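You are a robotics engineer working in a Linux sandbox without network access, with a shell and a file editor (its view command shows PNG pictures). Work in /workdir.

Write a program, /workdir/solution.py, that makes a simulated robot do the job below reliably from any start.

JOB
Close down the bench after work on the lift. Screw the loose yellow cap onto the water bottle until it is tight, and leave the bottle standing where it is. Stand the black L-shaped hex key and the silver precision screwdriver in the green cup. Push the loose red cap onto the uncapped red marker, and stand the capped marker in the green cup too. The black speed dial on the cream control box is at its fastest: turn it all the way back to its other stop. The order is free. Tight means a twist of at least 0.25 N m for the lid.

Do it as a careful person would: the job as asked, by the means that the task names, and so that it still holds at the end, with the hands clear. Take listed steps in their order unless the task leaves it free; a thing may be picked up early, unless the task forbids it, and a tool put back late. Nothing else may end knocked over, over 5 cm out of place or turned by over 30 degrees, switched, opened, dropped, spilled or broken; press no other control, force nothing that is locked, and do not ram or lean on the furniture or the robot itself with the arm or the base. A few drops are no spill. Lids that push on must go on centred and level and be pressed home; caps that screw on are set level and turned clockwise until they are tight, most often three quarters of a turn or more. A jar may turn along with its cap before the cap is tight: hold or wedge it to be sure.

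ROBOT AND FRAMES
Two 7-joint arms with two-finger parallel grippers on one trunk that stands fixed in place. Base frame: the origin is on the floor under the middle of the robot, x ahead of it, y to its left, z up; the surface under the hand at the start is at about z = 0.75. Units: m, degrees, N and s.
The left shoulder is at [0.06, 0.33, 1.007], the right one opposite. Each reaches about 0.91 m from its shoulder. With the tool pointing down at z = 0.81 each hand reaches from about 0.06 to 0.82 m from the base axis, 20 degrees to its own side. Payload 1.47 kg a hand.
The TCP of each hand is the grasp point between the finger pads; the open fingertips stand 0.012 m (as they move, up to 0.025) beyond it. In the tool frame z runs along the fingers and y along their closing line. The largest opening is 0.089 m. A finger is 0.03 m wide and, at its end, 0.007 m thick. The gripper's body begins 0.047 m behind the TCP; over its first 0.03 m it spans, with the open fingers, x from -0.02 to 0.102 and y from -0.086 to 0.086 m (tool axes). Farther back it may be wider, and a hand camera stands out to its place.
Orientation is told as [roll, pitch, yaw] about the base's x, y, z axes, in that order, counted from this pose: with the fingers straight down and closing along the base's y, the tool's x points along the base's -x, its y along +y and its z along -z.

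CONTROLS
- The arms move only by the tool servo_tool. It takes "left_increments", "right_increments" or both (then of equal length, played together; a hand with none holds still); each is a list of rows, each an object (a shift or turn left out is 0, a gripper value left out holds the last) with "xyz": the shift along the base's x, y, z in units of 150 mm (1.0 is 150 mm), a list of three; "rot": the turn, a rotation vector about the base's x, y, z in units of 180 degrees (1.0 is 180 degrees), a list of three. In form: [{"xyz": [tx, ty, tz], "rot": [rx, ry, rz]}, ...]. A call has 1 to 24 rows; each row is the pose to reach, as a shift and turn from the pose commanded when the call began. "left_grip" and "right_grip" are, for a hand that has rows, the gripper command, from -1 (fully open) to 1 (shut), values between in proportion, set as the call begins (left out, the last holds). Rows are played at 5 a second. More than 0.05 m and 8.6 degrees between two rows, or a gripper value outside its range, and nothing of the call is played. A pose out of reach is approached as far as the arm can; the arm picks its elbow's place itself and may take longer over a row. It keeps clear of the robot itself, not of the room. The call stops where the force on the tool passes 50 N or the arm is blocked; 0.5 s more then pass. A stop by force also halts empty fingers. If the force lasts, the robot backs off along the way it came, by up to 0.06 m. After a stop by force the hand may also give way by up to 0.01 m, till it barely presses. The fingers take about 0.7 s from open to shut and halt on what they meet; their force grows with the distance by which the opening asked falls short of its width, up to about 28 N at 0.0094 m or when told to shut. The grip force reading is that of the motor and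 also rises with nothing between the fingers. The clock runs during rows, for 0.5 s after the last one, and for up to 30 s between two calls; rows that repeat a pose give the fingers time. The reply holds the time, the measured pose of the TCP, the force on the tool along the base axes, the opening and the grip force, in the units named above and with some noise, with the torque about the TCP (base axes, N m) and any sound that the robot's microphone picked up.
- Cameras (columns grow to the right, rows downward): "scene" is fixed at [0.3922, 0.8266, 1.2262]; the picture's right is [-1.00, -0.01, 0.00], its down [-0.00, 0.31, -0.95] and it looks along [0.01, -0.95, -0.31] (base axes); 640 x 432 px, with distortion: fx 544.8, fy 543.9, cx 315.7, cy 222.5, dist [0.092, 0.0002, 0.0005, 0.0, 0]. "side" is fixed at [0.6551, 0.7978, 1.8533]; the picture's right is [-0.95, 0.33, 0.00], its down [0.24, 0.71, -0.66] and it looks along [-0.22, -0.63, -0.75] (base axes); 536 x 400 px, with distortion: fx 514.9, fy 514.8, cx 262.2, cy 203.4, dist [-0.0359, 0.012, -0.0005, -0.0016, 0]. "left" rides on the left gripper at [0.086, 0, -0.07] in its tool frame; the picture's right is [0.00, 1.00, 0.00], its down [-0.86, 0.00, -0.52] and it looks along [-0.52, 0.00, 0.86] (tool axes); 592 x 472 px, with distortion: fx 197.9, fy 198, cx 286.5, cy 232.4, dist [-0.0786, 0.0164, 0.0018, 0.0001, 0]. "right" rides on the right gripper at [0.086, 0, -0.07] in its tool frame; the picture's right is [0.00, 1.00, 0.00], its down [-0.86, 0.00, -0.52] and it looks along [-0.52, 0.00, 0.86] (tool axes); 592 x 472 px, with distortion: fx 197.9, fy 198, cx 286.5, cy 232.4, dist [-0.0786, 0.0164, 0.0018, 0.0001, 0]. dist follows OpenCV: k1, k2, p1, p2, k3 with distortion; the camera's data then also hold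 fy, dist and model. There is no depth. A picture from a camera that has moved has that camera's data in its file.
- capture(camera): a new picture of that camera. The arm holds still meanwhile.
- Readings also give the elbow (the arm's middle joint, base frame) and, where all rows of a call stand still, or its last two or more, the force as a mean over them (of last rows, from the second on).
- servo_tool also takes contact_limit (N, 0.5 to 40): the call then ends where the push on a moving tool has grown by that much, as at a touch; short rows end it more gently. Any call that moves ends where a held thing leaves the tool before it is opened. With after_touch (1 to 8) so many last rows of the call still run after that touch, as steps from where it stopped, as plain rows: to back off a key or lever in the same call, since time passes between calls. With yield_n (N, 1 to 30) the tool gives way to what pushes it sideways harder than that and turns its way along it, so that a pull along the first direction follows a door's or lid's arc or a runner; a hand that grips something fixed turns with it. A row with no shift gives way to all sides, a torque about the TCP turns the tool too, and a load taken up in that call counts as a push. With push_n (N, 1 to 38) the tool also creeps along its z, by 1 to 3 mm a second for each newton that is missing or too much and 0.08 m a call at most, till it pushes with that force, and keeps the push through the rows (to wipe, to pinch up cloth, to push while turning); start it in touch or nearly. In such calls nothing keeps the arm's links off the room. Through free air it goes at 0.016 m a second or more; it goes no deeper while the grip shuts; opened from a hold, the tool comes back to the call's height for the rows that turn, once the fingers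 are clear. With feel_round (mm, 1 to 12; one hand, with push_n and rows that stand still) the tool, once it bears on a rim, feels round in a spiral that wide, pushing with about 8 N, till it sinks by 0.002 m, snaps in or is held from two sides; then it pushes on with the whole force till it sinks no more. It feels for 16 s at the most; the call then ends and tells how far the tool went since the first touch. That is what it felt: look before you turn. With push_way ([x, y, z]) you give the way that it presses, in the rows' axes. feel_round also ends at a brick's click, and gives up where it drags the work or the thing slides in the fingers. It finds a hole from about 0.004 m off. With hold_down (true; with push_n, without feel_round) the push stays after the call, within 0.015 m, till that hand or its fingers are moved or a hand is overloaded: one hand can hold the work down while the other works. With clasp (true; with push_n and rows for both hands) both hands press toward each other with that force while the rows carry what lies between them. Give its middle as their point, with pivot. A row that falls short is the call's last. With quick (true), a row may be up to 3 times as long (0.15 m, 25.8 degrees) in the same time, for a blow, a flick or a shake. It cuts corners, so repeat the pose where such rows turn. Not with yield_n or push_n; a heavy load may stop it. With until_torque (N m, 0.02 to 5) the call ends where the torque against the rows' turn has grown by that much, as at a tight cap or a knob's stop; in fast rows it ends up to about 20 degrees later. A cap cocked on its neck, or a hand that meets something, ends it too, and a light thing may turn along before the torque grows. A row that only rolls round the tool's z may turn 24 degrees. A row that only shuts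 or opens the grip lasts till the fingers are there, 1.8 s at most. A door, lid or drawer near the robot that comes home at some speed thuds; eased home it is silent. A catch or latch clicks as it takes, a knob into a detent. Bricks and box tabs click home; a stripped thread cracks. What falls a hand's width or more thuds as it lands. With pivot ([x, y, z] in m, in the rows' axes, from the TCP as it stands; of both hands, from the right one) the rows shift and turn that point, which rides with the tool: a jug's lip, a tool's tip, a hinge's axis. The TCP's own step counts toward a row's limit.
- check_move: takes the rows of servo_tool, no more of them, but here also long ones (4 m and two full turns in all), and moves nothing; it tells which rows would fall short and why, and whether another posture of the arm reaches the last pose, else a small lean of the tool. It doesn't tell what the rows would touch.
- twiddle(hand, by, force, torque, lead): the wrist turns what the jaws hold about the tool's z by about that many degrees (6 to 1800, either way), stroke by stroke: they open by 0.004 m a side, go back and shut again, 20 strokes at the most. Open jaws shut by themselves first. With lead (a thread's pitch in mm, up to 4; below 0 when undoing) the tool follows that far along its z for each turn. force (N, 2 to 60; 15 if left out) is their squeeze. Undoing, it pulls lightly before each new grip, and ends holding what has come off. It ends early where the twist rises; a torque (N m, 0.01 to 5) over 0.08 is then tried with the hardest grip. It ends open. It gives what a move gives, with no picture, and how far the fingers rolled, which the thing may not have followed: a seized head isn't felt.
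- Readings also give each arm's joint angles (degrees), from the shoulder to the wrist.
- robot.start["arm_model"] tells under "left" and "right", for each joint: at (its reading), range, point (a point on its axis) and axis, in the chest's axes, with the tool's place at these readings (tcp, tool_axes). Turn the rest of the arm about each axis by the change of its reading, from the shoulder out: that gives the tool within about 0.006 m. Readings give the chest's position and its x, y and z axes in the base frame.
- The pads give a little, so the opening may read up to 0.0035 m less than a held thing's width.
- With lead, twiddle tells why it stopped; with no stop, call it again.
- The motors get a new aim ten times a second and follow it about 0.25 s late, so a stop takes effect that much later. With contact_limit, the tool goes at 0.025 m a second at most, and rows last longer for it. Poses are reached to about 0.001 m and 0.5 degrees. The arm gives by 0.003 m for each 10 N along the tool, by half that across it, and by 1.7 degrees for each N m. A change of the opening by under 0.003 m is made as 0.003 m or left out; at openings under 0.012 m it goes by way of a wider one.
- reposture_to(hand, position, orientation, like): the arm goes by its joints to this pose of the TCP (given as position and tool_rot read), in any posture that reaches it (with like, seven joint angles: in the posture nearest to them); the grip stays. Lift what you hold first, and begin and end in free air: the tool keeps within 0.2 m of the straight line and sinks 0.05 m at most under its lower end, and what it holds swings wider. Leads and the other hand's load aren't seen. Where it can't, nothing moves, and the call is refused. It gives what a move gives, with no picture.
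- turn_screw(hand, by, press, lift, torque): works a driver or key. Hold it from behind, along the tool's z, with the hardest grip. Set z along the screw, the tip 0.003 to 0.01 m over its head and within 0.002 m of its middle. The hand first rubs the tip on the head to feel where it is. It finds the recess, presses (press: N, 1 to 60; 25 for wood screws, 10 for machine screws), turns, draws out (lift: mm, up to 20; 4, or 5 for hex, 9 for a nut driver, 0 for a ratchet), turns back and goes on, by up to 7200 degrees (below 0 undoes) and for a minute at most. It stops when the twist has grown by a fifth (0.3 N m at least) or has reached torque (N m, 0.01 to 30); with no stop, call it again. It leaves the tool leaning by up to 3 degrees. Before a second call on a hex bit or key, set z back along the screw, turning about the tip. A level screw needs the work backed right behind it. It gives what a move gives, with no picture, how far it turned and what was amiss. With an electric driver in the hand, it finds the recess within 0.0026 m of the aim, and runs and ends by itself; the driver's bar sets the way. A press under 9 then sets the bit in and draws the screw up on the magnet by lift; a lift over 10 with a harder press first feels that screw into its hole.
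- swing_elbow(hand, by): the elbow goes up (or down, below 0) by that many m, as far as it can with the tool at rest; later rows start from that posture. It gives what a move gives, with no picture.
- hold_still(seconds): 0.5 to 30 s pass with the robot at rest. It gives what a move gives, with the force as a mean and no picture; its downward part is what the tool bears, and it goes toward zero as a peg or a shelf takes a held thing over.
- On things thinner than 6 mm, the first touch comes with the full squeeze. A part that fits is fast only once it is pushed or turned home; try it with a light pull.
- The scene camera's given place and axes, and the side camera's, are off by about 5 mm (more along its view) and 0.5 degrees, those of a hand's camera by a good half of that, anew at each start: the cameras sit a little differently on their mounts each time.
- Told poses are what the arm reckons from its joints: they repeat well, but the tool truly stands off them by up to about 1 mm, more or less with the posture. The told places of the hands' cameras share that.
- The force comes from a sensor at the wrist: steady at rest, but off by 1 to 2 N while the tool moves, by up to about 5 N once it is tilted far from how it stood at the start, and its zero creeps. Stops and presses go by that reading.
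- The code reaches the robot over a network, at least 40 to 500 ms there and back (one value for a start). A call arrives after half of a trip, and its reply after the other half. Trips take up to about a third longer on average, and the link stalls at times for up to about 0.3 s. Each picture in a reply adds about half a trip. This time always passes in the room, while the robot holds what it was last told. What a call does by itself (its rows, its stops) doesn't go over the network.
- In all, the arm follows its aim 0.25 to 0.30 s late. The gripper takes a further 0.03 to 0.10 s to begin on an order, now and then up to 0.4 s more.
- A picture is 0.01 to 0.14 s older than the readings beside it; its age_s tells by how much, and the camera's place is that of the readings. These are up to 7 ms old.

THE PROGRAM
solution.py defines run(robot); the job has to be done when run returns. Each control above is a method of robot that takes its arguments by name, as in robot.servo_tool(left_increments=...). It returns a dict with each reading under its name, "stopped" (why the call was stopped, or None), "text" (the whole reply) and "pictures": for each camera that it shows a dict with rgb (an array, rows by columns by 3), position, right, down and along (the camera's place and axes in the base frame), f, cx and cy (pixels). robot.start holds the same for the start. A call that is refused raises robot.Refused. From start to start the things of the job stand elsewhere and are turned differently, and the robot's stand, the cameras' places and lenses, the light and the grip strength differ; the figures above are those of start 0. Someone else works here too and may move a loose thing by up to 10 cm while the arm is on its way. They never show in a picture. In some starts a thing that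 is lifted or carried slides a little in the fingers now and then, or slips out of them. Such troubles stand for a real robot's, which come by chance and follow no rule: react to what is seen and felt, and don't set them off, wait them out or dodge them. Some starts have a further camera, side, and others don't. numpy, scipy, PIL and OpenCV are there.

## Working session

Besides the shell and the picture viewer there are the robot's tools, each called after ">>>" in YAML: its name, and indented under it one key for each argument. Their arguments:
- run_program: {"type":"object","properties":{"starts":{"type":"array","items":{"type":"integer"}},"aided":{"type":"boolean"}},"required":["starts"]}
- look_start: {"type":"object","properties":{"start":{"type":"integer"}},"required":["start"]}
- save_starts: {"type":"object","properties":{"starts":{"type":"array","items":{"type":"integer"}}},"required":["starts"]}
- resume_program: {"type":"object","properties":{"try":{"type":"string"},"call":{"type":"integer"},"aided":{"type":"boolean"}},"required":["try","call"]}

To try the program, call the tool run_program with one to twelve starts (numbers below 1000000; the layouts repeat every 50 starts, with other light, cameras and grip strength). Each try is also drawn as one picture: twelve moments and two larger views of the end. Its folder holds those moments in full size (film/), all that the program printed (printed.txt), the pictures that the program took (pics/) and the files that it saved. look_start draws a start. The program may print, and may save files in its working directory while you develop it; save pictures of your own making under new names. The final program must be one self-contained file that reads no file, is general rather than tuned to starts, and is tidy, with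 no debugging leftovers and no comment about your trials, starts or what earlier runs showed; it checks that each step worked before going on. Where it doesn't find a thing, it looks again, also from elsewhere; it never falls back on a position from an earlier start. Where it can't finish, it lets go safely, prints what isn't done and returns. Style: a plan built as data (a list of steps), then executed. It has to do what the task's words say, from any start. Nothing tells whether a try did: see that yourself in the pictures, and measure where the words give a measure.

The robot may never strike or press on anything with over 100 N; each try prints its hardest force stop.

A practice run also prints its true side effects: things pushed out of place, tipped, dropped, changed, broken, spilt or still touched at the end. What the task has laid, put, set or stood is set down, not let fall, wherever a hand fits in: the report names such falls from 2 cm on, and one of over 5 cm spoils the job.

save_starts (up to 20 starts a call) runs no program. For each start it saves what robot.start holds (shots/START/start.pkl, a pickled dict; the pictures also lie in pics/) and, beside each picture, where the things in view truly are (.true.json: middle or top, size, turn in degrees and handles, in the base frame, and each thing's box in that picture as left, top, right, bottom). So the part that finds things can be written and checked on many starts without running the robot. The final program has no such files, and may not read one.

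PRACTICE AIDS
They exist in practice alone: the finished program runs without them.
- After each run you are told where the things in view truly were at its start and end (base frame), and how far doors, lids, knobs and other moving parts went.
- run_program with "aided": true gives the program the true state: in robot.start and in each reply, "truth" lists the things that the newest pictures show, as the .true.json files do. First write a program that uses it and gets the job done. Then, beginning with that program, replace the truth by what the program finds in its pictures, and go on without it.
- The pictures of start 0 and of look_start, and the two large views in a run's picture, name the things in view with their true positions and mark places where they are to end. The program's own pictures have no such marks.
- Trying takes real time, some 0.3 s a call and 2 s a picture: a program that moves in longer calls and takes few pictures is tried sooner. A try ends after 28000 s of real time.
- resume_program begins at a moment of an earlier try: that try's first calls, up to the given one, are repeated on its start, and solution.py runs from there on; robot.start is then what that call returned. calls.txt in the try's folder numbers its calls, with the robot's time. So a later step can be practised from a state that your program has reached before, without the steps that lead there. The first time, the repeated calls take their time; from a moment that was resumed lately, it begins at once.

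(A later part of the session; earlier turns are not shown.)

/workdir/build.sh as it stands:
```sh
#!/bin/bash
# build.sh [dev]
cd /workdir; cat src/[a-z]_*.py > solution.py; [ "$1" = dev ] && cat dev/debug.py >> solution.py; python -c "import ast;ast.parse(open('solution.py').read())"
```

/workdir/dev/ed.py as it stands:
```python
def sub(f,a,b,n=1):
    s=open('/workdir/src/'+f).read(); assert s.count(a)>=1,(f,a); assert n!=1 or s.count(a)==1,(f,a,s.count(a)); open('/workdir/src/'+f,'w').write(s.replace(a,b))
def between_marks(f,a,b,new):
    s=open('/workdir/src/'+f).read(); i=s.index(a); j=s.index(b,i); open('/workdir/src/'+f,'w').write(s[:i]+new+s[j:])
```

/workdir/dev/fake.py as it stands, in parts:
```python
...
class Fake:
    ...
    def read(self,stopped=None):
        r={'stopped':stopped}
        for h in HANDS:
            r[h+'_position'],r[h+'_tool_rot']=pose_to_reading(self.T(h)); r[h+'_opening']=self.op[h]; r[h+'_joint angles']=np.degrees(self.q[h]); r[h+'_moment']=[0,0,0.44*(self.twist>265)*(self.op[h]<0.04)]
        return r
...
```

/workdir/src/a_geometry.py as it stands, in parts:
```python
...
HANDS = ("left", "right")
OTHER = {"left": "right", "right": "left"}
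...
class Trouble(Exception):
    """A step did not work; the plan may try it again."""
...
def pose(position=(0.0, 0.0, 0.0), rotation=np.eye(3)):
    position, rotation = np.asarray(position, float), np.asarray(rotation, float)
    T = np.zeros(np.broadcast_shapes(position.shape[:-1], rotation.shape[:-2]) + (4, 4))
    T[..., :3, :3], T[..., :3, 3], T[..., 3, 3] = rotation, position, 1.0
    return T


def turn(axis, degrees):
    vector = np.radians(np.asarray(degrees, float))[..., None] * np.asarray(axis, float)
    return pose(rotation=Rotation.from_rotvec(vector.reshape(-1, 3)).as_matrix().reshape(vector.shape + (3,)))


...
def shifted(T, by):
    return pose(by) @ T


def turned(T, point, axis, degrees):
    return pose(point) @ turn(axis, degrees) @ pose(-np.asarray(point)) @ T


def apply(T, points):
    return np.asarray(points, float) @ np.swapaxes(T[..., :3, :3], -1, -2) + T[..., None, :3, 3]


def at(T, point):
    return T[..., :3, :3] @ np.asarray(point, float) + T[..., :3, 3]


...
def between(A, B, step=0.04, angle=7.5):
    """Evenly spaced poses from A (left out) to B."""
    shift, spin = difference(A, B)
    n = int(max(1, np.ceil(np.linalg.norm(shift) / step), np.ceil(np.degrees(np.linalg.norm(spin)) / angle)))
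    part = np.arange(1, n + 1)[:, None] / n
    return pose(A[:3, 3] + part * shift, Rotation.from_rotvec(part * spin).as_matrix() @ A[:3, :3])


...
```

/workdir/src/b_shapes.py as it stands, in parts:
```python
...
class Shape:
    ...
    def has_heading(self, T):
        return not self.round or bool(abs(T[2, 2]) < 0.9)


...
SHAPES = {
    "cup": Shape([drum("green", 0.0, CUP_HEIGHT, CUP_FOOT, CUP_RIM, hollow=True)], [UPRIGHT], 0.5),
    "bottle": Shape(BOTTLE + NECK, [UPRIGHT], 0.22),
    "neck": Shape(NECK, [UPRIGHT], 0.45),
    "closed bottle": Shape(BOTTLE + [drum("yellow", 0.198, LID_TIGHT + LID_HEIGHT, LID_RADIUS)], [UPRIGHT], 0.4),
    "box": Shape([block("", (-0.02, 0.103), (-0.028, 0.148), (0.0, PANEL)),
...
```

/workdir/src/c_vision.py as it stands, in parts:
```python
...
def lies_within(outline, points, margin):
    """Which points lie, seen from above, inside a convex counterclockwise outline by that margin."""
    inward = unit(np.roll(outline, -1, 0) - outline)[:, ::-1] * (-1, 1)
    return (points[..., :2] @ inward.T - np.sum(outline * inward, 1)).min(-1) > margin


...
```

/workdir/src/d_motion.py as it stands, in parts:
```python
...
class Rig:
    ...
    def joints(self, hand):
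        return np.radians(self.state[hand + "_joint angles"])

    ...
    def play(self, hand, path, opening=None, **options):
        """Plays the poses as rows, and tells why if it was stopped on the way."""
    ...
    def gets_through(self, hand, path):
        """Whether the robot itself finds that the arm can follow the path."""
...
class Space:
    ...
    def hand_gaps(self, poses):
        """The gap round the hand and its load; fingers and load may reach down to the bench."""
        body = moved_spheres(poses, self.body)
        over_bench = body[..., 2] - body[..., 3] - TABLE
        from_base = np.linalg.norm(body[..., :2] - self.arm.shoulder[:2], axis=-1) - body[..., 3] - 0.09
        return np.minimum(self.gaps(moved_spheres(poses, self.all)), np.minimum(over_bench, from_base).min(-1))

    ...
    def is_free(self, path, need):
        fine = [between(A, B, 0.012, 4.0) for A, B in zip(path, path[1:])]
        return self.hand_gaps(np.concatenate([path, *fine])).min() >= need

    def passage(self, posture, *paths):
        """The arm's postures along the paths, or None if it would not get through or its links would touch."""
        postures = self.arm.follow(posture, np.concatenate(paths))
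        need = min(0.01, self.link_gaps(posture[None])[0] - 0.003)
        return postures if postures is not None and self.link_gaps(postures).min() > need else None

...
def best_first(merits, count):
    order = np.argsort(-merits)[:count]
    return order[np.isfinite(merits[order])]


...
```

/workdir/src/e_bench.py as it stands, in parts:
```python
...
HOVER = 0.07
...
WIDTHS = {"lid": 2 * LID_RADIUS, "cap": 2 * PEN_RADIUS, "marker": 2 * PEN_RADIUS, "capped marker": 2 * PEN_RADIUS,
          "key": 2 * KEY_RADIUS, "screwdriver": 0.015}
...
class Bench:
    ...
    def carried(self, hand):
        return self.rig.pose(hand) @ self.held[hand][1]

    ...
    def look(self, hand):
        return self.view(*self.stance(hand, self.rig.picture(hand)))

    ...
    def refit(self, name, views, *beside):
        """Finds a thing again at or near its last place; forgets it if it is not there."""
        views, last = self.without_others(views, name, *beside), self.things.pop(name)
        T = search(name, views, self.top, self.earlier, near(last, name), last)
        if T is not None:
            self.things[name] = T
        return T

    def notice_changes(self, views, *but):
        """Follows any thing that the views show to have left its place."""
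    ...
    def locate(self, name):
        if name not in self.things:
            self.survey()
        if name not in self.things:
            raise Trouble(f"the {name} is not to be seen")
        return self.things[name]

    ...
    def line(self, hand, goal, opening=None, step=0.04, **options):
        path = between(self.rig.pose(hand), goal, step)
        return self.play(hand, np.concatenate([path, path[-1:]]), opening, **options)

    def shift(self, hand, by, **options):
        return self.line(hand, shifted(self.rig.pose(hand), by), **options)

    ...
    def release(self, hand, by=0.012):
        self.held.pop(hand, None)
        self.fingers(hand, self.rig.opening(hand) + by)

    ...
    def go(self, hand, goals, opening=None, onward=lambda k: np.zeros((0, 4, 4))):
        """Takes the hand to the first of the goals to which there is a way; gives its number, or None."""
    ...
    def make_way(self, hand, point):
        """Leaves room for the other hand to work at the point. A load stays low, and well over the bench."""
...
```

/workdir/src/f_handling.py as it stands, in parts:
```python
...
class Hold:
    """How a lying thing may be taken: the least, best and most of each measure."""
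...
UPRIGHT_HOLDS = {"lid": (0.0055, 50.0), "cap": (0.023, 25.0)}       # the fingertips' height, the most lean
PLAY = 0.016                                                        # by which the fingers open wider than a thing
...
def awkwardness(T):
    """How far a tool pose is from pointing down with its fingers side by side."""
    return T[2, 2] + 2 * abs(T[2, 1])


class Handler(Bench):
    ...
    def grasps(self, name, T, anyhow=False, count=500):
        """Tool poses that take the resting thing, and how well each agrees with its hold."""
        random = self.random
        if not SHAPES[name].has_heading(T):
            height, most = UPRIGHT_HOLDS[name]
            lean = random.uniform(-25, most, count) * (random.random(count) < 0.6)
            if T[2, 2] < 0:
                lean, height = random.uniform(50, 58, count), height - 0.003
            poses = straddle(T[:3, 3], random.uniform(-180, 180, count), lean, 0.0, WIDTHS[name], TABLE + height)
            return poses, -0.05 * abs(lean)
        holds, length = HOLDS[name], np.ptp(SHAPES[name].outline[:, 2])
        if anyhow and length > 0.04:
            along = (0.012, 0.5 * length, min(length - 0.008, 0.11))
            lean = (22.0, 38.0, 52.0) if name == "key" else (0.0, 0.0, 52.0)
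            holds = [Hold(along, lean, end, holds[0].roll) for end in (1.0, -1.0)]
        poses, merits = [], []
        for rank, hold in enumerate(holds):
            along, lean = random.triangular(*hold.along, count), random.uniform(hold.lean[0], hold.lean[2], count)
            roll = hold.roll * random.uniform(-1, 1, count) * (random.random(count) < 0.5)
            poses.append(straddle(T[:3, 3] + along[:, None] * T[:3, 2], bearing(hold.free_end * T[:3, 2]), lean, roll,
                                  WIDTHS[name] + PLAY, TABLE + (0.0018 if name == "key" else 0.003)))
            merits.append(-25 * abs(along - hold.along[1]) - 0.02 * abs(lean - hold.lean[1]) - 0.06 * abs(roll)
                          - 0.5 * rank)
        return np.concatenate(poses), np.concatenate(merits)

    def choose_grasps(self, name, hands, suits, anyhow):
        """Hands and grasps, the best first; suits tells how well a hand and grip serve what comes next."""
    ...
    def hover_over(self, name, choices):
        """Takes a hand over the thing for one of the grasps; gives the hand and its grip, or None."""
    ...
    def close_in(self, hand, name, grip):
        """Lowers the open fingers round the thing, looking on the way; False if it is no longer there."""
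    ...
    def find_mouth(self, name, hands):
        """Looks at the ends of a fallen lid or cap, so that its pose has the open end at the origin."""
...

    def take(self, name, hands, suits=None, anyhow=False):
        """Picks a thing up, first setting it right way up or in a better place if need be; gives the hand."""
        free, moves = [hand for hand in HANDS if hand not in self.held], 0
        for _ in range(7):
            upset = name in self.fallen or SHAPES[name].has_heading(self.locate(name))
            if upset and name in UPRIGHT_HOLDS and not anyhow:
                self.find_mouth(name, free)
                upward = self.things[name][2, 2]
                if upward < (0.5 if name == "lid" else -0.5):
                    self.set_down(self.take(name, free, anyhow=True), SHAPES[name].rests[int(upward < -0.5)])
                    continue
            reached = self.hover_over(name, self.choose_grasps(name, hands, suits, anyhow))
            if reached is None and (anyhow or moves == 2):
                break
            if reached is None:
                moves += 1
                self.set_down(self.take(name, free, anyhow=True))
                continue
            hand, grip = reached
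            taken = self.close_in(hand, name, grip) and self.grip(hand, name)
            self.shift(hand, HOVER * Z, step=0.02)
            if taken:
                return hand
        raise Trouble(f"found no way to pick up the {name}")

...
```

```bash
cd /workdir && cat src/e_bench.py; cat dev/t4.py
```

```text
# ---------------------------------------------------------------- what is where, and getting about

PARKED = {hand: tool((0.3, 0.52 * SIDE[hand], 1.08), 70.0 * SIDE[hand]) for hand in HANDS}
LOOKOUTS = [((0.42, 0.3, 1.05), 80.0), ((0.55, 0.16, 1.05), 10.0), ((0.36, 0.12, 1.05), 120.0),
            ((0.56, 0.4, 1.05), 30.0), ((0.33, 0.42, 1.05), -40.0), ((0.42, 0.1, 1.05), -30.0)]
HOVER = 0.07
TALL = ("bottle", "closed bottle", "cup")
WIDTHS = {"lid": 2 * LID_RADIUS, "cap": 2 * PEN_RADIUS, "marker": 2 * PEN_RADIUS, "capped marker": 2 * PEN_RADIUS,
          "key": 2 * KEY_RADIUS, "screwdriver": 0.015}


def near(T, name, reach=0.14):
    x, y, _ = at(T, SHAPES[name].middle)
    return x - reach, x + reach, y - reach, y + reach


def apart(name, A, B):
    """How far the thing's outline lies apart between two of its poses."""
    return np.linalg.norm(apply(A, SHAPES[name].outline) - apply(B, SHAPES[name].outline), axis=1).max()


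class Bench:
    """Keeps track of the things, looks at them and moves the hands among them."""

    def __init__(self, robot):
        self.rig, self.random = Rig(robot), np.random.default_rng(0)
        self.loose = ["cup", "box", "bottle", "marker", "lid", "cap", "screwdriver", "key"]
        self.things, self.in_cup, self.held, self.fallen = {}, {}, {}, set()
        self.top, self.clutter, self.earlier, self.wood = None, np.zeros((0, 3)), [], dict.fromkeys(HANDS, WOOD)
        self.first_pictures = {hand: [robot.start["pictures"][hand]] for hand in HANDS}
        self.mounts = {hand: np.linalg.inv(self.rig.pose(hand)) @ told_camera(self.first_pictures[hand][0])
                       for hand in HANDS}
        self.first_stances = [self.stance(hand, self.first_pictures[hand][0]) for hand in HANDS]

    def carrier(self, name):
        return next((hand for hand, (load, _) in self.held.items() if load == name), None)

    def carried(self, hand):
        return self.rig.pose(hand) @ self.held[hand][1]

    def poses(self):
        """Where each thing is whose place is known."""
        in_cup = {name: self.things["cup"] @ T for name, T in self.in_cup.items() if "cup" in self.things}
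        return {**self.things, **in_cup, **{name: self.carried(hand) for hand, (name, _) in self.held.items()}}

    def missing(self):
        return [name for name in self.loose if name not in self.poses() and name not in self.in_cup]

    def join(self, first, second, whole):
        """Notes that two things have become one."""
        self.loose = [name for name in self.loose if name not in (first, second)] + [whole]
        self.things.pop(second, None)
        if first in self.things:
            self.things[whole] = self.things.pop(first)

    # ---- looking

    def stance(self, hand, picture):
        """A picture with the pose of its hand, and the pieces of that hand and of the other arm."""
        own, other = ([apply(self.rig.pose(h), piece) for piece in gripper_outlines(self.rig.opening(h))]
                      for h in (hand, OTHER[hand]))
        spheres = self.rig.spheres(OTHER[hand])
        other += [skin(sphere[None] * (1, 1, 1, 1.15), 40) for sphere in spheres[spheres[:, 3] > 0.02]]
        return hand, picture, self.rig.pose(hand), own, other

    def view(self, hand, picture, T, own, other):
        view = View(picture, T @ self.mounts[hand], self.wood[hand], other).hiding(before=own)
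        view.cues()
        self.wood[hand] = view.wood
        if self.top is not None:
            view.back_with(self.top)
        return view

    def look(self, hand):
        return self.view(*self.stance(hand, self.rig.picture(hand)))

    def without_others(self, views, name=None, *beside):
        """The views without the robot and the known things, as far as they can hide or resemble the one named."""
        poses, cues, cleared = self.poses(), SHAPES[name].cues if name else (), []
        parts = [(part.cue, apply(T, part.outline)) for other, T in poses.items()
                 if other != name and other not in beside for part in SHAPES[other].parts]
        for view in views:
            far = view.depth(apply(poses[name], SHAPES[name].outline)).mean() if name in poses else np.inf
            alike, before, behind = [], [], []
            for cue, piece in parts + [("", piece) for piece in view.other_arm]:
                (alike if cue in cues else behind if view.depth(piece).min() > far else before).append(piece)
            cleared.append(view.hiding(alike, before, behind))
        return cleared

    def refit(self, name, views, *beside):
        """Finds a thing again at or near its last place; forgets it if it is not there."""
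        views, last = self.without_others(views, name, *beside), self.things.pop(name)
        T = search(name, views, self.top, self.earlier, near(last, name), last)
        if T is not None:
            self.things[name] = T
        return T

    def notice_changes(self, views, *but):
        """Follows any thing that the views show to have left its place."""
        for name, last in list(self.things.items()):
            shape = SHAPES[name]
            clear = [] if name in but else self.without_others(views, name)
            if (any(patch.shares.min() > 0.5 for patch in patches_of(shape, last, clear, 0.9))
                    and match_of(shape, last, clear, 1.6) < 0.6 * shape.least_match):
                T = search(name, clear, self.top, self.earlier, near(last, name), last)
                self.things[name] = last if T is None else T

    def lookout_stances(self, lookout):
        (x, y, z), camera_side = lookout
        stances = []
        for hand in HANDS:
            goal = tool((x, y * SIDE[hand], z), camera_side * SIDE[hand])
            if hand not in self.held and self.go(hand, goal[None], FULL_OPEN) is not None:
                stances.append(self.stance(hand, self.rig.picture(hand)))
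        return stances

    def first_views(self):
        """Looks over the bench, and learns from that how the cameras sit and where the bench ends."""
        stances = self.first_stances + self.lookout_stances(LOOKOUTS[0]) + self.lookout_stances(LOOKOUTS[1])
        for hand in HANDS:
            pictures = [picture for h, picture, *_ in stances if h == hand]
            self.mounts[hand] = find_mount(pictures, self.mounts[hand], self.rig.opening(hand))
        views = [self.view(*stance) for stance in stances]
        self.top = find_bench_top(self.without_others(views))
        for view in views:
            view.back_with(self.top)
        return views

    def survey(self):
        """Looks from one place after another until every loose thing is found."""
        first = self.top is None
        views, lookouts = (self.first_views(), LOOKOUTS[2:]) if first else ([], LOOKOUTS)
        for lookout in [None] * first + lookouts:
            if lookout:
                views += [self.view(*stance) for stance in self.lookout_stances(lookout)]
                self.notice_changes(views[-2:])
            for name in self.missing() if views else []:
                T = search(name, self.without_others(views, name), self.top, self.earlier)
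                if T is not None:
                    self.things[name] = T
            if not self.missing():
                break
        if first:
            views = self.without_others(views)
            self.clutter = np.concatenate([find_clutter(views), fence_of(self.top)])
            known = [piece for name, T in self.things.items() for piece in pieces_of(name, T)]
            self.earlier = [view.hiding(alike=known) for view in views[:6]] if not self.missing() else []

    def locate(self, name):
        if name not in self.things:
            self.survey()
        if name not in self.things:
            raise Trouble(f"the {name} is not to be seen")
        return self.things[name]

    def watch(self, hand, point, leans, distances, merit_of=None):
        """A view of the point from this hand, or None; merit_of tells how good each direction of sight is."""
        sides, lean, distance = self.random.uniform(*np.transpose([(-180, 180), leans, distances]), (400, 3)).T
        poses = tool(point, sides, lean) @ pose(-distance[:, None] * Z)
        eyes = at(poses, self.mounts[hand][:3, 3])
        sights = unit(point - eyes)
        merits = self.space(hand).merits(poses, 0.03) - 8 * distance + (merit_of(sights) if merit_of else 0.0)
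        tall = [self.rig.spheres(OTHER[hand])] + [moved_spheres(T, SHAPES[name].spheres[::20])
                                                  for name, T in self.things.items() if name in TALL]
        rays = np.pad(np.linspace(eyes, point, 8, axis=1)[:, :5], ((0, 0), (0, 0), (0, 1)))
        merits -= 4 * (least_gap(rays, np.concatenate(tall)) < 0.02)
        behind = point + sights * (TABLE - point[2]) / np.minimum(sights[:, 2:], -0.01)
        merits -= 3 * ~lies_within(self.top, behind, min(0.08, point[2] - TABLE))
        return None if self.go(hand, poses[best_first(merits, 6)], 0.06) is None else self.look(hand)

    def refit_load(self, hand, views, *beside):
        """Finds how the load really sits: it can have slid between the pads, or turned on them."""
        name, grip = self.held[hand]
        shape, T, views = SHAPES[name], self.rig.pose(hand), self.without_others(views, name, *beside)
        pinch = pose((0, 0, fingertip(WIDTHS[name]) - 0.008))
        x, y, z = T[:3, :3].T

        def fit(slid):
            fitted = refine(shape, T @ slid, views, (0.002 * x, 0.0008 * y, 0.002 * z),
                            (0.008 * x, 0.05 * y, 0.008 * z), (np.linalg.inv(slid) @ pinch)[:3, 3])
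            return match_of(shape, fitted, views), np.linalg.inv(T) @ fitted

        match, slid = fit(grip)
        if match < 0.8:
            slides = [pinch @ pose((dx, 0, dz)) @ turn(Y, angle) @ np.linalg.inv(pinch) @ grip
                      for dx, dz in ((0, 0), (-0.008, 0), (0.008, 0), (0, 0.008), (0, -0.008))
                      for angle in (0, -8, 8, -17, 17, -28, 28, -40, 40)]
            other = fit(max(slides, key=lambda slide: match_of(shape, T @ slide, views, 2.0)))
            match, slid = other if other[0] > match + 0.1 else (match, slid)
        if match > 0.7 * shape.least_match:
            self.held[hand] = name, slid
        return match

    # ---- moving

    def space(self, hand, leave_out=(), opening=None, loaded=True):
        """What this hand has to keep clear of, but for the things or the other hand that are left out."""
        name, grip = self.held.get(hand, (None, None))
        base = np.r_[self.rig.arms[OTHER[hand]].shoulder, 0.0] + [(0, 0, 0, 0.155), (0, 0, -0.17, 0.1)]
        spheres = [moved_spheres(T, SHAPES[thing].spheres) for thing, T in self.poses().items()
                   if thing not in leave_out and thing != name]
        spheres += [base] + ([] if OTHER[hand] in leave_out else [self.rig.spheres(OTHER[hand])])
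        load = None
        if name and loaded:
            load = moved_spheres(grip, SHAPES[name].spheres[::1 + len(SHAPES[name].spheres) // 60])
        return Space(self.rig.arms[hand], np.concatenate([skin(np.concatenate(spheres)), self.clutter]),
                     self.rig.opening(hand) if opening is None else opening, load)

    def check_loads(self):
        for hand, (name, _) in list(self.held.items()):
            if self.rig.opening(hand) < 0.45 * WIDTHS[name]:
                del self.held[hand]
                self.fallen.add(name)
                self.rig.call("hold_still", seconds=3.0)
                raise Trouble(f"the {name} slipped from the fingers")

    def play(self, hand, path, opening=None, **options):
        """Moves a hand, and makes sure afterwards that neither hand has lost its load."""
        stopped = self.rig.play(hand, path, opening, **options)
        self.check_loads()
        return stopped

    def line(self, hand, goal, opening=None, step=0.04, **options):
        path = between(self.rig.pose(hand), goal, step)
        return self.play(hand, np.concatenate([path, path[-1:]]), opening, **options)

    def shift(self, hand, by, **options):
        return self.line(hand, shifted(self.rig.pose(hand), by), **options)

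    def fingers(self, hand, opening):
        self.play(hand, self.rig.pose(hand)[None], opening)

    def release(self, hand, by=0.012):
        self.held.pop(hand, None)
        self.fingers(hand, self.rig.opening(hand) + by)

    def press(self, hand, way, force, rows=1, **options):
        self.play(hand, np.array([self.rig.pose(hand)] * rows), push_n=force, push_way=list(way), **options)

    def travel(self, hand, space, goal, onward, opening, most_drift):
        """Goes to the goal by rows, or with no most_drift by way of a swing aloft; False if there is no way."""
        start, posture = self.rig.pose(hand), self.rig.joints(hand)
        if most_drift:
            path = space.route(start, posture, goal, onward, most_drift)
            if path is None or not self.rig.gets_through(hand, np.concatenate([path, onward])):
                return False
            stopped = self.play(hand, path, opening)
        else:
            legs = space.detour(start, posture, goal, onward)
            if legs is None or not self.rig.gets_through(hand, legs[0]):
                return False
            stopped = self.play(hand, legs[0], opening)
            swung = not stopped and self.rig.reposture(hand, legs[2][0], legs[1])
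            self.check_loads()
            if not stopped and not (swung and self.rig.gets_through(hand, np.concatenate([legs[2], onward]))):
                return False
            stopped = stopped or self.play(hand, legs[2])
        shift, spin = difference(self.rig.pose(hand), goal)
        if stopped or np.linalg.norm(shift) > 0.008 or np.linalg.norm(spin) > 0.07:
            raise Trouble(f"the {hand} hand did not get through: {stopped or 'it fell short'}")
        return True

    def go(self, hand, goals, opening=None, onward=lambda k: np.zeros((0, 4, 4))):
        """Takes the hand to the first of the goals to which there is a way; gives its number, or None."""
        space = self.space(hand, opening=opening)
        manners = [(np.pi,), (None,)] if hand in self.held else [(1.0, None), (np.pi,)]
        for drifts, k in itertools.product(manners, range(len(goals))):
            if any(self.travel(hand, space, goals[k], onward(k), opening, drift) for drift in drifts):
                return k
        return None

    def park(self, hand):
        if np.linalg.norm(difference(self.rig.pose(hand), PARKED[hand])[0]) > 0.1:
            self.go(hand, shifted(PARKED[hand], np.array([0 * Z, 0.08 * Z, 0.08 * X])))

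    def make_way(self, hand, point):
        """Leaves room for the other hand to work at the point. A load stays low, and well over the bench."""
        if hand not in self.held:
            return self.park(hand)
        space, now = self.space(hand), self.rig.pose(hand)
        x, y, spin = self.random.uniform((0.36, -0.1, -180), (0.68, 0.52, 180), (700, 3)).T
        poses = pose(np.stack([x, y * SIDE[hand], 0 * x], -1)) @ turn(Z, spin) @ pose(rotation=now[:3, :3])
        poses = np.concatenate([now[None], shifted(poses, (TABLE + HOVER - space.lowest(poses))[:, None] * Z)])
        lane = np.pad(np.linspace(self.rig.arms[OTHER[hand]].shoulder, point, 8), ((0, 0), (0, 1)))
        arm = np.concatenate([moved_spheres(poses, space.all), space.arm.link_spheres(space.arm.solve(poses)[0])], 1)
        room = least_gap(arm * (1, 1, 0, 1), lane * (1, 1, 0, 1))
        shift, spin = difference(now, poses)
        merits = (space.merits(poses, 0.03) + 40 * np.minimum(room, 0.2) - 3 * np.linalg.norm(shift, axis=1)
                  - 0.4 * np.linalg.norm(spin, axis=1) - 3 * ~lies_within(self.top, poses[:, :3, 3], 0.1))
        if room[0] < 0.18 and merits.argmax() > 0:
            self.go(hand, poses[best_first(merits, 4)])
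exec(open('dev/fake.py').read().split("if __name__")[0])
np.set_printoptions(precision=3,suppress=True,linewidth=160)
for i in eval(sys.argv[1]):
    W,clutter=layout(i); robot=Fake(); log=[]; stub(robot,W,clutter,log)
    job=Job(robot); job.survey(); T=W['key']
    print(i,{k:W[k][:2,3].round(2).tolist() for k in ('key','cup','bottle','cap')},'axis',round(bearing(T[:3,2])),'arm',round(bearing(T[:3,0])))
    for hand in HANDS:
      sp=job.space(hand,['key',OTHER[hand]],0.022)
      for end in (1,-1):
        for along in (0.02,0.05,0.08):
            lean=np.arange(0,56,5.)
            G=straddle(T[:3,3]+along*T[:3,2],bearing(end*T[:3,2]),lean,0.,0.022,TABLE+0.002)
            q,c=sp.arm.solve(G); c2=sp.arm.solve(shifted(G,0.07*Z))[1]; g=sp.hand_gaps(G); l=sp.link_gaps(q)
            s=''.join('c' if min(a,b)<=0 else 'g' if x<=0.004 else 'l' if y<=0.015 else '+' for a,b,x,y in zip(c,c2,g,l))
            if s!='c'*12: print('  ',hand,end,along,s)
```

```bash
cd /workdir && cat > dev/e1.py <<'EOF'
exec(open('dev/ed.py').read())
sub('f_handling.py','''            lean = (22.0, 38.0, 52.0) if name == "key" else (0.0, 0.0, 52.0)
            holds = [Hold(along, lean, end, holds[0].roll) for end in (1.0, -1.0)]
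''','''            lean = (0.0, 38.0 * (name == "key"), 52.0)
            holds = [Hold(along, lean, end, holds[0].roll) for end in (1.0, -1.0)]
''')
s=open('src/f_handling.py').read()
i=s.index('    def take(self')
s=s[:i]+'''    def take(self, name, hands, suits=None, anyhow=False, lift=HOVER):
        """Picks a thing up, first setting it right way up or in a better place if need be; gives the hand."""
        free, moves = [hand for hand in HANDS if hand not in self.held], 0
        for _ in range(8):
            upset = name in self.fallen or SHAPES[name].has_heading(self.locate(name))
            if upset and name in UPRIGHT_HOLDS and not anyhow:
                self.find_mouth(name, free)
                upward = self.things[name][2, 2]
                if upward < (0.5 if name == "lid" else -0.5):
                    self.set_down(self.take(name, free, anyhow=True), SHAPES[name].rests[int(upward < -0.5)])
                    continue
            reached = self.hover_over(name, self.choose_grasps(name, hands, suits, anyhow))
            if reached is None and (anyhow or moves == 3):
                break
            if reached is None:
                moves += 1
                self.move_aside(name, free)
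                continue
            hand, grip = reached
            taken = self.close_in(hand, name, grip) and self.grip(hand, name)
            self.shift(hand, (lift if taken else HOVER) * Z, step=0.02)
            if taken:
                return hand
        raise Trouble(f"found no way to pick up the {name}")

    def move_aside(self, name, hands):
        """Brings a thing to a better place. Upright fingers hold the thin key badly, so it is slid if it can be."""
        hand = self.take(name, hands, anyhow=True, lift=0.0015 if name == "key" else HOVER)
        if name != "key" or not self.slide(hand):
            self.set_down(hand)

    def good_places(self, hand, rests, costs=0.0):
        """The resting poses for the load that are roomy and from where it is easy to take again, the best first."""
        name, grip = self.held[hand]
        shape, opening = SHAPES[name], WIDTHS[name] + PLAY
        space = self.space(hand, [OTHER[hand]], opening)
        room = space.tree.query(apply(rests, shape.outline[::6]) + 0.02 * Z)[0].min(-1)
        merits = (space.merits(rests @ np.linalg.inv(grip)) + 40 * np.minimum(room, 0.11) - costs
                  - 4 * ~lies_within(self.top, at(rests, shape.middle), 0.14))
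        best = best_first(merits, 150)
        grasps, liking = self.grasps(name, rests[0], count=40)
        again = rests[best] @ np.linalg.inv(rests[0]) @ grasps[liking.argmax()]
        merits[best] += np.max([self.space(h, [name, OTHER[h]], opening, loaded=False).merits(again) for h in HANDS]
                               + [np.full(len(best), -3.0)], 0)
        return rests[best[best_first(merits[best], 30)]]

    def leave_at(self, hand, rest):
        """Lowers the load until it rests, lets go and looks where it is."""
        name, grip = self.held[hand]
        self.line(hand, shifted(rest @ np.linalg.inv(grip), -0.004 * Z), step=0.003, contact_limit=3.0)
        self.things[name] = rest
        self.release(hand, PLAY)
        self.shift(hand, HOVER * Z, step=0.02)
        self.refit(name, [self.look(hand)])

    def slide(self, hand):
        """Takes the load just over the bench to a better place nearby; False if there is no clear way to one."""
        name, grip = self.held[hand]
        start, T, space = self.rig.pose(hand), self.carried(hand), self.space(hand)
        *shift, spin = self.random.uniform((-0.13, -0.13, 0.0, -100), (0.13, 0.13, 0.0, 100), (600, 4)).T
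        rests = shifted(turned(T, start[:3, 3], Z, spin), np.transpose(shift) - 0.0015 * Z)
        for rest in self.good_places(hand, rests, 6 * np.linalg.norm(shift, axis=0) + 0.005 * abs(spin)):
            path = between(start, shifted(rest @ np.linalg.inv(grip), 0.0015 * Z), 0.012, 5.0)
            if (space.is_free(path, min(0.006, space.hand_gaps(start) - 0.001))
                    and space.passage(self.rig.joints(hand), path) is not None and self.rig.gets_through(hand, path)):
                self.play(hand, path)
                self.leave_at(hand, shifted(self.carried(hand), -0.0015 * Z))
                return True
        return False

    def set_down(self, hand, rest=None):
        """Lays the load on a free place in front of the robot."""
        name, grip = self.held[hand]
        shape, count = SHAPES[name], 600
        spins = turn(Z, np.arange(0, 360, 5.0) if shape.round else [0.0])
        rests = [T for rest in (shape.rests if rest is None else [rest]) for T in rest @ spins]
        rest = min(rests, key=lambda rest: awkwardness(rest @ np.linalg.inv(grip)))
        moves = (pose(self.random.uniform((0.42, -0.35, 0.0), (0.62, 0.35, 0.0), (count, 3)))
                 @ turn(Z, self.random.uniform(-180, 180, count)))
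        rests = self.good_places(hand, moves @ shifted(rest, -at(rest, shape.middle) * (1, 1, 0)))[:6]
        goals = rests @ np.linalg.inv(grip)
        if len(goals):
            self.make_way(OTHER[hand], goals[0, :3, 3])
        k = self.go(hand, shifted(goals, 0.04 * Z), onward=lambda k: goals[k][None])
        if k is None:
            raise Trouble(f"found no place to set down the {name}")
        self.notice_changes([self.look(hand)])
        self.leave_at(hand, rests[k])
'''
open('src/f_handling.py','w').write(s)
EOF
python dev/e1.py && ./build.sh dev && sed -n 1,140p src/a_geometry.py && cat dev/fake.py
```

```text
"""Closes down the bench: caps the bottle and the marker, fills the cup, turns the dial back."""
import copy
import itertools
from dataclasses import dataclass

import cv2
import numpy as np
from scipy import ndimage
from scipy.linalg import block_diag
from scipy.optimize import least_squares
from scipy.spatial import cKDTree
from scipy.spatial.transform import Rotation

HANDS = ("left", "right")
OTHER = {"left": "right", "right": "left"}
SIDE = {"left": 1.0, "right": -1.0}
X, Y, Z = np.eye(3)
TABLE = 0.75
FULL_OPEN = 0.089


class Trouble(Exception):
    """A step did not work; the plan may try it again."""


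# ---------------------------------------------------------------- poses (4 x 4, often stacked)

def unit(v):
    v = np.asarray(v, float)
    return v / np.maximum(np.linalg.norm(v, axis=-1, keepdims=True), 1e-12)


def heading(degrees):
    a = np.radians(degrees)
    return np.stack([np.cos(a), np.sin(a), np.zeros_like(a)], -1)


def bearing(v):
    return np.degrees(np.arctan2(v[..., 1], v[..., 0]))


def pose(position=(0.0, 0.0, 0.0), rotation=np.eye(3)):
    position, rotation = np.asarray(position, float), np.asarray(rotation, float)
    T = np.zeros(np.broadcast_shapes(position.shape[:-1], rotation.shape[:-2]) + (4, 4))
    T[..., :3, :3], T[..., :3, 3], T[..., 3, 3] = rotation, position, 1.0
    return T


def turn(axis, degrees):
    vector = np.radians(np.asarray(degrees, float))[..., None] * np.asarray(axis, float)
    return pose(rotation=Rotation.from_rotvec(vector.reshape(-1, 3)).as_matrix().reshape(vector.shape + (3,)))


def frame(origin, z, x):
    """The pose at origin with its z axis along z and its x axis as near to x as can be."""
    z, x = np.broadcast_arrays(unit(z), np.asarray(x, float))
    y = unit(np.cross(z, x))
    return pose(origin, np.stack([np.cross(y, z), y, z], -1))


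def shifted(T, by):
    return pose(by) @ T


def turned(T, point, axis, degrees):
    return pose(point) @ turn(axis, degrees) @ pose(-np.asarray(point)) @ T


def apply(T, points):
    return np.asarray(points, float) @ np.swapaxes(T[..., :3, :3], -1, -2) + T[..., None, :3, 3]


def at(T, point):
    return T[..., :3, :3] @ np.asarray(point, float) + T[..., :3, 3]


def difference(A, B):
    """The shift and the rotation vector that lead from pose A to pose B."""
    spin = B[..., :3, :3] @ np.swapaxes(A[..., :3, :3], -1, -2)
    return B[..., :3, 3] - A[..., :3, 3], Rotation.from_matrix(spin).as_rotvec()


def between(A, B, step=0.04, angle=7.5):
    """Evenly spaced poses from A (left out) to B."""
    shift, spin = difference(A, B)
    n = int(max(1, np.ceil(np.linalg.norm(shift) / step), np.ceil(np.degrees(np.linalg.norm(spin)) / angle)))
    part = np.arange(1, n + 1)[:, None] / n
    return pose(A[:3, 3] + part * shift, Rotation.from_rotvec(part * spin).as_matrix() @ A[:3, :3])


FINGERS_DOWN = np.diag([-1.0, 1.0, -1.0])


def reading_to_pose(position, angles):
    return pose(position, Rotation.from_euler("xyz", angles, degrees=True).as_matrix() @ FINGERS_DOWN)


def pose_to_reading(T):
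    angles = Rotation.from_matrix(T[:3, :3] @ FINGERS_DOWN).as_euler("xyz", degrees=True)
    return T[:3, 3].tolist(), angles.tolist()


def tool(position, camera_side, lean=0.0):
    """A tool pose with its camera toward that bearing and its fingers leaning that far toward it."""
    return pose(position) @ turn(Z, camera_side) @ turn(Y, -np.asarray(lean, float)) @ frame([0, 0, 0], -Z, X)


# ---------------------------------------------------------------- the robot's shape and reach

def fingertip(opening):
    """How far the fingertips stand beyond the TCP; the linkage swings them out as it shuts."""
    return np.sqrt(0.055 ** 2 - (opening / 2 - 0.009) ** 2) - 0.0299


def finger_corners(opening):
    return np.array([(x, s * (opening / 2 + y), fingertip(opening))
                     for x in (-0.015, 0.015) for s in (-1, 1) for y in (0.0, 0.007)])


def gripper_spheres(opening):
    """Spheres (x, y, z, radius) in the tool frame that fill the hand."""
    tip, half = fingertip(opening), opening / 2
    spheres = [(0.088, 0, -0.078, 0.022), (0.06, 0, -0.105, 0.013), (-0.048, 0, -0.105, 0.024),
               (0, 0, -0.069, 0.025), (0, 0, -0.165, 0.047), (0, 0, -0.205, 0.045), (0, 0, -0.247, 0.05)]
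    for s in (-1, 1):
        for x in (-0.011, 0.0, 0.011):
            spheres += [(x, s * (half + 0.0035), tip - 0.004, 0.0045), (x, s * (half + 0.005), tip - 0.016, 0.006),
                        (x, s * (half + 0.006), tip - 0.03, 0.007)]
        spheres += [(0, s * (half + 0.006), tip - 0.046, 0.013), (0, s * (half + 0.029), tip - 0.063, 0.012),
                    (0, s * (half / 2 + 0.036), tip / 2 - 0.076, 0.012), (0, s * 0.03, -0.069, 0.025),
                    (0, s * 0.02, -0.095, 0.034), (0, s * 0.011, -0.127, 0.04)]
    return np.array(spheres)


def moved_spheres(T, spheres):
    centres = apply(T, spheres[:, :3])
    return np.concatenate([centres, np.broadcast_to(spheres[:, 3:], centres.shape[:-1] + (1,))], -1)


class Arm:
"""Kinematic stand-in for the robot, with true poses in place of pictures: tests the planning only."""
import sys,pickle,json,glob,time,traceback
exec(''.join(open(f).read() for f in sorted(glob.glob('src/[a-z]_*.py'))))
S0=pickle.load(open('shots/0/start.pkl','rb'))
def truth_of(i):
    th={}
    for f in glob.glob(f'shots/{i}/pics/*.true.json'):
        for t in json.load(open(f))['things']: th[t['name']]=t
    return th
def lay(n,c,y,rest=0):
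    c=np.array([c[0],c[1],0.]); R=SHAPES[n].rests[rest]
    if n=='key':
        T=shifted(turn(Z,y+180)@R,c+0.045*heading(y)-0.0155*heading(y+90))
        return T if rest or T[:3,0]@heading(y+90)>0 else lay(n,c,y,1)
    if n=='marker': return shifted(turn(Z,y+90)@R,c-0.059*heading(y+90))
    if n=='screwdriver': return shifted(turn(Z,y)@R,c-0.0865*heading(y))
    if n=='box': return shifted(turn(Z,6.)@R,c+(0,0.0027,0))
    return shifted(R,c)
def layout(i):
    rng=np.random.default_rng(i)
    if i<30:
        th=truth_of(i); off=np.array(th['marker cap']['centre'][:2])-(0.37,0.261)
    else: off=np.array([rng.choice([-.05,0,.05]),rng.choice([0,-.05,-.1])])
    W={n:lay(n,np.array(p)+off,-90) for n,p in dict(marker=(.449,.1),cap=(.37,.261),lid=(.65,-.1),box=(.742,.097)).items()}
    clutter=np.concatenate([block('',(x+off[0]-.024,x+off[0]+.024),(y+off[1]-.024,y+off[1]+.024),(TABLE+.015,TABLE+h)).spheres[:,:3] for x,y,h in((.65,.3,.075),(.73,.315,.09),(.81,.3,.11))])
    if i<30:
        for n,t in dict(cup='plastic cup',bottle='water bottle',key='hex key',screwdriver='precision screwdriver').items(): W[n]=lay(n,th[t]['centre'],th[t]['yaw'])
    else:
        for n,(x0,x1,y0,y1),g in(('bottle',(.36,.58,-.22,.24),.03),('cup',(.4,.6,-.1,.35),.026),('key',(.34,.58,.02,.52),.025),('screwdriver',(.35,.6,-.38,-.08),.025)):
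            while True:
                T=lay(n,rng.uniform((x0,y0),(x1,y1))+off,rng.uniform(-180,180))
                pts=np.concatenate([apply(V,SHAPES[m].spheres[:,:3]) for m,V in W.items()]+[clutter])[:,:2]
                if cKDTree(pts).query(apply(T,SHAPES[n].spheres[:,:3])[:,:2])[0].min()>g+0.008: break
            W[n]=T
    return W,clutter
class Fake:
    class Refused(Exception): pass
    def __init__(self):
        self.start=dict(S0); self.arms={h:Arm(S0,h) for h in HANDS}; self.q={h:np.radians(S0[h+'_joint angles']) for h in HANDS}
        self.op={h:FULL_OPEN for h in HANDS}; self.n=self.rows=0; self.width=0; self.twist=0; self.start.update(self.read()); self.worst=0
    def T(self,h): return self.arms[h].forward(self.q[h][None])[0][0]
    def read(self,stopped=None):
        r={'stopped':stopped}
        for h in HANDS:
            r[h+'_position'],r[h+'_tool_rot']=pose_to_reading(self.T(h)); r[h+'_opening']=self.op[h]; r[h+'_joint angles']=np.degrees(self.q[h]); r[h+'_moment']=[0,0,0.44*(self.twist>265)*(self.op[h]<0.04)]
        return r
    def capture(self,camera): return {'pictures':S0['pictures']}
    def check_move(self,**k): return {}
    def hold_still(self,seconds): return self.read()
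    def reposture_to(self,hand,position,orientation,like): self.q[hand]=np.radians(like); self.jumps=getattr(self,'jumps',0)+1; return self.read()
    def servo_tool(self,**k):
        self.n+=1; h='left' if 'left_increments' in k else 'right'; T0=last=self.T(h); arm=self.arms[h]
        if h+'_grip' in k: self.op[h]=(1-k[h+'_grip'])/2*FULL_OPEN or self.width
        for row in k[h+'_increments']:
            T=pose(T0[:3,3]+0.15*np.array(row['xyz']),Rotation.from_rotvec(np.pi*np.array(row['rot'])).as_matrix()@T0[:3,:3]); self.rows+=1
            a,b=difference(last,T); assert np.linalg.norm(a)<0.05 and np.degrees(np.linalg.norm(b))<8.6,('row too long',a,b); last=T
            q,e=arm.approach(self.q[h][None],T[None],4); self.q[h]=np.clip(q[0],arm.low,arm.high)
            err=np.linalg.norm(difference(self.T(h),T)[0])+.3*np.linalg.norm(difference(self.T(h),T)[1])
            if err>0.003 and not self.worst: self.worst=1; print('   SHORT',h,np.degrees(q[0]).round(),[f.name for f in traceback.extract_stack()[3:-2]])
            if 'push_n' in k and 'until_torque' in k:
                self.twist+=8
                if self.twist>265: return self.read('torque')
        return self.read()
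def stub(robot,W,clutter,log):
    def survey(s):
        if s.top is None:
            s.first_views=None; s.lookout_stances(LOOKOUTS[0]); s.lookout_stances(LOOKOUTS[1]); s.top=np.array([(W['cap'][0,3]-.07,-1),(1.2,-1),(1.2,1),(W['cap'][0,3]-.07,1)]); s.things=dict(W); s.clutter=clutter
    Bench.survey=survey; Bench.stance=lambda s,h,p:None; Bench.look=lambda s,h:1; Bench.refit=lambda s,n,v,*a:s.things[n]; Bench.notice_changes=lambda *a:0
    Bench.refit_load=lambda *a:1.0; Job.refit_bottle=lambda s,v:s.things['bottle']; Bench.without_others=lambda s,v,*a:v
    Job.without_ring=lambda s,v:v; globals()["patches_of"]=lambda *a:[1]; Job.lid_on_neck=lambda s:s.things.get('lid'); Job.sits_well=lambda s,T:True
    def rd(s,h): s.nd=getattr(s,'nd',0)+1; s.dial=s.dial if s.nd<2 else 35; return True
    Job.read_dial=rd; robot.start['heard']='snap'; Job.push_cap=lambda s,m,c,feel:s.shift(c,-0.036*s.carried(m)[:3,2]) or True
    Job.look_at_cap=lambda s,m,c,afresh:(s.carried(m),s.carried(c)); Job.find_in_cup=lambda s,n,*a:(1.0,s.in_cup[n])
    class V:
        def cover(s,*a): return np.zeros((9,9),np.uint8)
    Bench.look=lambda s,h:V(); globals()['cup_evidence']=lambda *a:np.zeros((2,9,9))
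    g=globals(); g['match_of']=lambda *a:1.0; g['refine']=lambda sh,T,*a,**k:T
    def wrap(cls,name,before=None,after=None):
        f=ORIG.setdefault(name,getattr(cls,name))
        def w(s,*a,**k):
            if before: before(s,*a)
            r=f(s,*a,**k)
            if after: after(s,r,*a)
            return r
        setattr(cls,name,w)
    def setw(w): robot.width=w
    wrap(Handler,'close_in',lambda s,h,n,g:setw(WIDTHS[n]),lambda s,r,h,n,g:log.append('%s:%s%d/%.0f'%(n[:4],h[0],np.degrees(np.arccos(min(1,-s.rig.pose(h)[2,2]))),1e3*s.space(h,[n]).hand_gaps(s.rig.pose(h)))))
    wrap(Job,'hold_bottle',lambda *a:setw(0.062),lambda s,r,h:log.append('hold:%s%d'%(h[0],bearing(s.rig.pose(h)[:3,2]))))
    wrap(Job,'grip_lid',lambda *a:setw(0.032),lambda *a:log.append('+')); wrap(Handler,'set_down',lambda s,h,*a:log.append('RELAY'))
    wrap(Job,'dial_strokes',None,lambda s,r,h:len(r[0]) and log.append('dial:%s%d,%d'%(h[0],np.degrees(np.arccos(-r[0][0,0,2,2])),r[2][0])))
    wrap(Job,'aim_over_cup',None,lambda s,r,h,*a:r is not None and log.append('cup:%s%d/%.0f'%(h[0],np.degrees(np.arccos(-r[2,2])),1e3*s.space(h,loaded=False,opening=s.rig.opening(h)+.01).hand_gaps(r))))
    wrap(Bench,'watch',None,lambda s,r,*a:r is None and log.append('NOWATCH'))
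ORIG={}
if __name__=='__main__':
    import io,contextlib
    for i in eval(sys.argv[1]):
        W,clutter=layout(i); robot=Fake(); log=[]; stub(robot,W,clutter,log); t0=time.time(); out=io.StringIO()
        with contextlib.redirect_stdout(out): run(robot)
        print(i,'%.0fs %dc %dr %dj'%(time.time()-t0,robot.n,robot.rows,getattr(robot,'jumps',0)),' '.join(log))
        for l in dict.fromkeys(out.getvalue().splitlines()):
            if not l.startswith('done'): print('    ',l)
        sys.stdout.flush()
```

```bash
cd /workdir && sed -i "s|wrap(Bench,'watch'|wrap(Handler,'slide',None,lambda s,r,h:log.append('SLID' if r else 'NOSLIDE')); wrap(Bench,'watch'|" dev/fake.py && (timeout 560 python dev/fake.py "(1,13,2,3,4,5,7,8,9,10,11,12)" > /tmp/f1.txt 2>&1 & timeout 560 python dev/fake.py "(6,14,15,16,17,18,19,20,21,22,23,24)" > /tmp/f2.txt 2>&1; wait; cat /tmp/f1.txt /tmp/f2.txt)
```

```text
1 23s 135c 1300r 0j lid:r0/40 hold:l-127 + dial:l31,21 dial:r35,4 key:l0/35 SLID key:r44/32 cup:r26/10 scre:l25/38 cup:l55/6 mark:r7/38 cap:l0/40 cup:l7/15
        SHORT right [-90.   3.  86. 101. -10.  69.  44.] ['stand_in_cup', 'take', 'hover_over', 'go', '<genexpr>', 'travel', 'play', 'play']
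13 21s 129c 1208r 1j lid:r0/40 hold:l-142 + dial:l23,8 dial:r27,0 key:l0/35 SLID key:l47/31 cup:l29/9 scre:r17/15 cup:r67/5 mark:r6/20 cap:l0/30 cup:l4/14
2 26s 123c 1161r 2j lid:r0/40 hold:l-142 + dial:l20,0 dial:r34,12 key:l47/31 cup:l30/8 scre:l38/35 cup:l45/14 mark:r12/38 cap:l0/40 cup:l5/13
3 31s 122c 1169r 3j lid:r0/40 hold:l50 + dial:l21,6 dial:r34,0 key:l44/32 cup:l41/8 scre:l39/35 cup:l43/12 mark:r10/28 cap:l0/15 cup:l7/10
4 27s 118c 1123r 1j lid:r0/40 hold:l-101 + dial:l25,16 key:l44/24 cup:l30/10 scre:r40/35 cup:r44/12 mark:r10/16 cap:l0/40 cup:l6/11
5 31s 118c 1097r 2j lid:r0/40 hold:l8 + dial:l21,6 dial:r29,5 key:r44/14 cup:r31/10 scre:r36/36 cup:r48/10 mark:r10/23 cap:l0/40 cup:l6/12
7 22s 119c 1167r 1j lid:r0/40 hold:l-112 + dial:l17,0 dial:r30,0 key:l39/15 cup:l36/8 scre:l23/20 cup:l61/8 mark:r10/38 cap:l11/34 cup:l6/17
8 28s 122c 1190r 3j lid:r0/40 hold:l-108 + dial:l17,0 dial:r17,0 key:l48/31 cup:l25/10 scre:r38/35 cup:r44/11 mark:r3/33 cap:l1/40 cup:l5/12
9 38s 134c 1285r 0j lid:r0/40 hold:l-97 + dial:l17,0 dial:r17,0 key:l5/19 SLID key:l47/31 cup:l33/9 scre:r49/17 cup:r33/13 mark:r4/37 cap:l2/28 cup:l4/12
10 38s 116c 1140r 1j lid:r0/40 hold:l-112 + dial:l20,0 key:l47/31 cup:l31/8 scre:l27/38 cup:l57/7 mark:r11/23 cap:l0/36 cup:l5/15
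11 43s 130c 1160r 2j lid:r0/40 hold:l38 + dial:l23,8 dial:r27,0 key:r26/17 SLID key:r36/35 cup:r37/7 scre:r45/33 cup:r35/9 mark:r7/14 cap:l14/9 cup:l15/15
12 32s 116c 1148r 1j lid:r0/40 hold:l-127 + dial:l21,6 dial:r29,5 key:l47/31 cup:l36/9 scre:l27/14 cup:l53/6 mark:r10/27 cap:l0/22 cup:l5/14
6 34s 138c 1332r 1j lid:r0/37 hold:l-97 + dial:l23,8 dial:r27,0 key:l0/35 SLID key:l44/32 cup:l29/10 scre:r36/36 cup:r46/10 mark:r7/31 cap:l0/40 cup:l5/8
14 20s 121c 1241r 0j lid:r0/40 hold:l-141 + dial:l17,0 dial:r30,0 key:r39/14 cup:r36/9 scre:l35/13 cup:l48/10 mark:r42/9 cap:l21/40 cup:l16/16
15 27s 121c 1182r 1j lid:r0/40 hold:l-127 + dial:l17,0 dial:r17,0 key:r45/32 cup:r29/8 scre:l19/33 cup:l57/5 mark:r4/27 cap:l1/40 cup:l8/14
16 21s 123c 1199r 0j lid:r0/40 hold:l-112 + dial:l25,16 key:r38/13 cup:r39/8 scre:l41/34 cup:l42/13 mark:r10/38 cap:l0/38 cup:l8/6
17 30s 119c 1127r 0j lid:r0/40 hold:l20 + dial:l25,16 key:r36/14 cup:r40/8 scre:r37/36 cup:r45/8 mark:r10/38 cap:l0/40 cup:l6/13
18 21s 121c 1268r 0j lid:r0/19 hold:l-97 + dial:l23,8 dial:r27,0 key:l43/33 cup:l42/8 scre:r28/37 cup:r46/7 mark:r8/38 cap:l0/16 cup:l7/14
19 27s 118c 1151r 0j lid:r0/40 hold:l-127 + dial:l25,16 key:l39/14 cup:l36/9 scre:r37/36 cup:r46/9 mark:r10/38 cap:l0/40 cup:l5/14
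20 20s 117c 1130r 2j lid:r0/40 hold:l-146 + dial:l21,6 dial:r34,0 key:l47/31 cup:l36/9 scre:r40/34 cup:r40/11 mark:r9/38 cap:l0/40 cup:l4/14
21 29s 116c 1119r 0j lid:r0/40 hold:l-117 + dial:l21,6 dial:r29,5 key:l45/32 cup:l40/8 scre:r37/26 cup:r44/7 mark:r45/6 cap:l0/40 cup:l4/13
22 32s 118c 1138r 2j lid:l16/40 hold:r112 + dial:l21,6 dial:r34,0 key:r44/29 cup:r33/8 scre:r44/33 cup:r39/10 mark:r8/23 cap:l0/40 cup:l7/13
23 37s 134c 1279r 0j lid:r0/40 hold:l-112 + dial:l25,16 key:r34/14 SLID key:r48/30 cup:r30/10 scre:r29/37 cup:r54/4 mark:r10/38 cap:l0/15 cup:l5/15
24 25s 117c 1085r 1j lid:r0/40 hold:l-142 + dial:l21,6 dial:r34,0 key:r36/35 cup:r36/8 scre:r48/32 cup:r36/10 mark:r9/38 cap:l0/29 cup:l4/14
```

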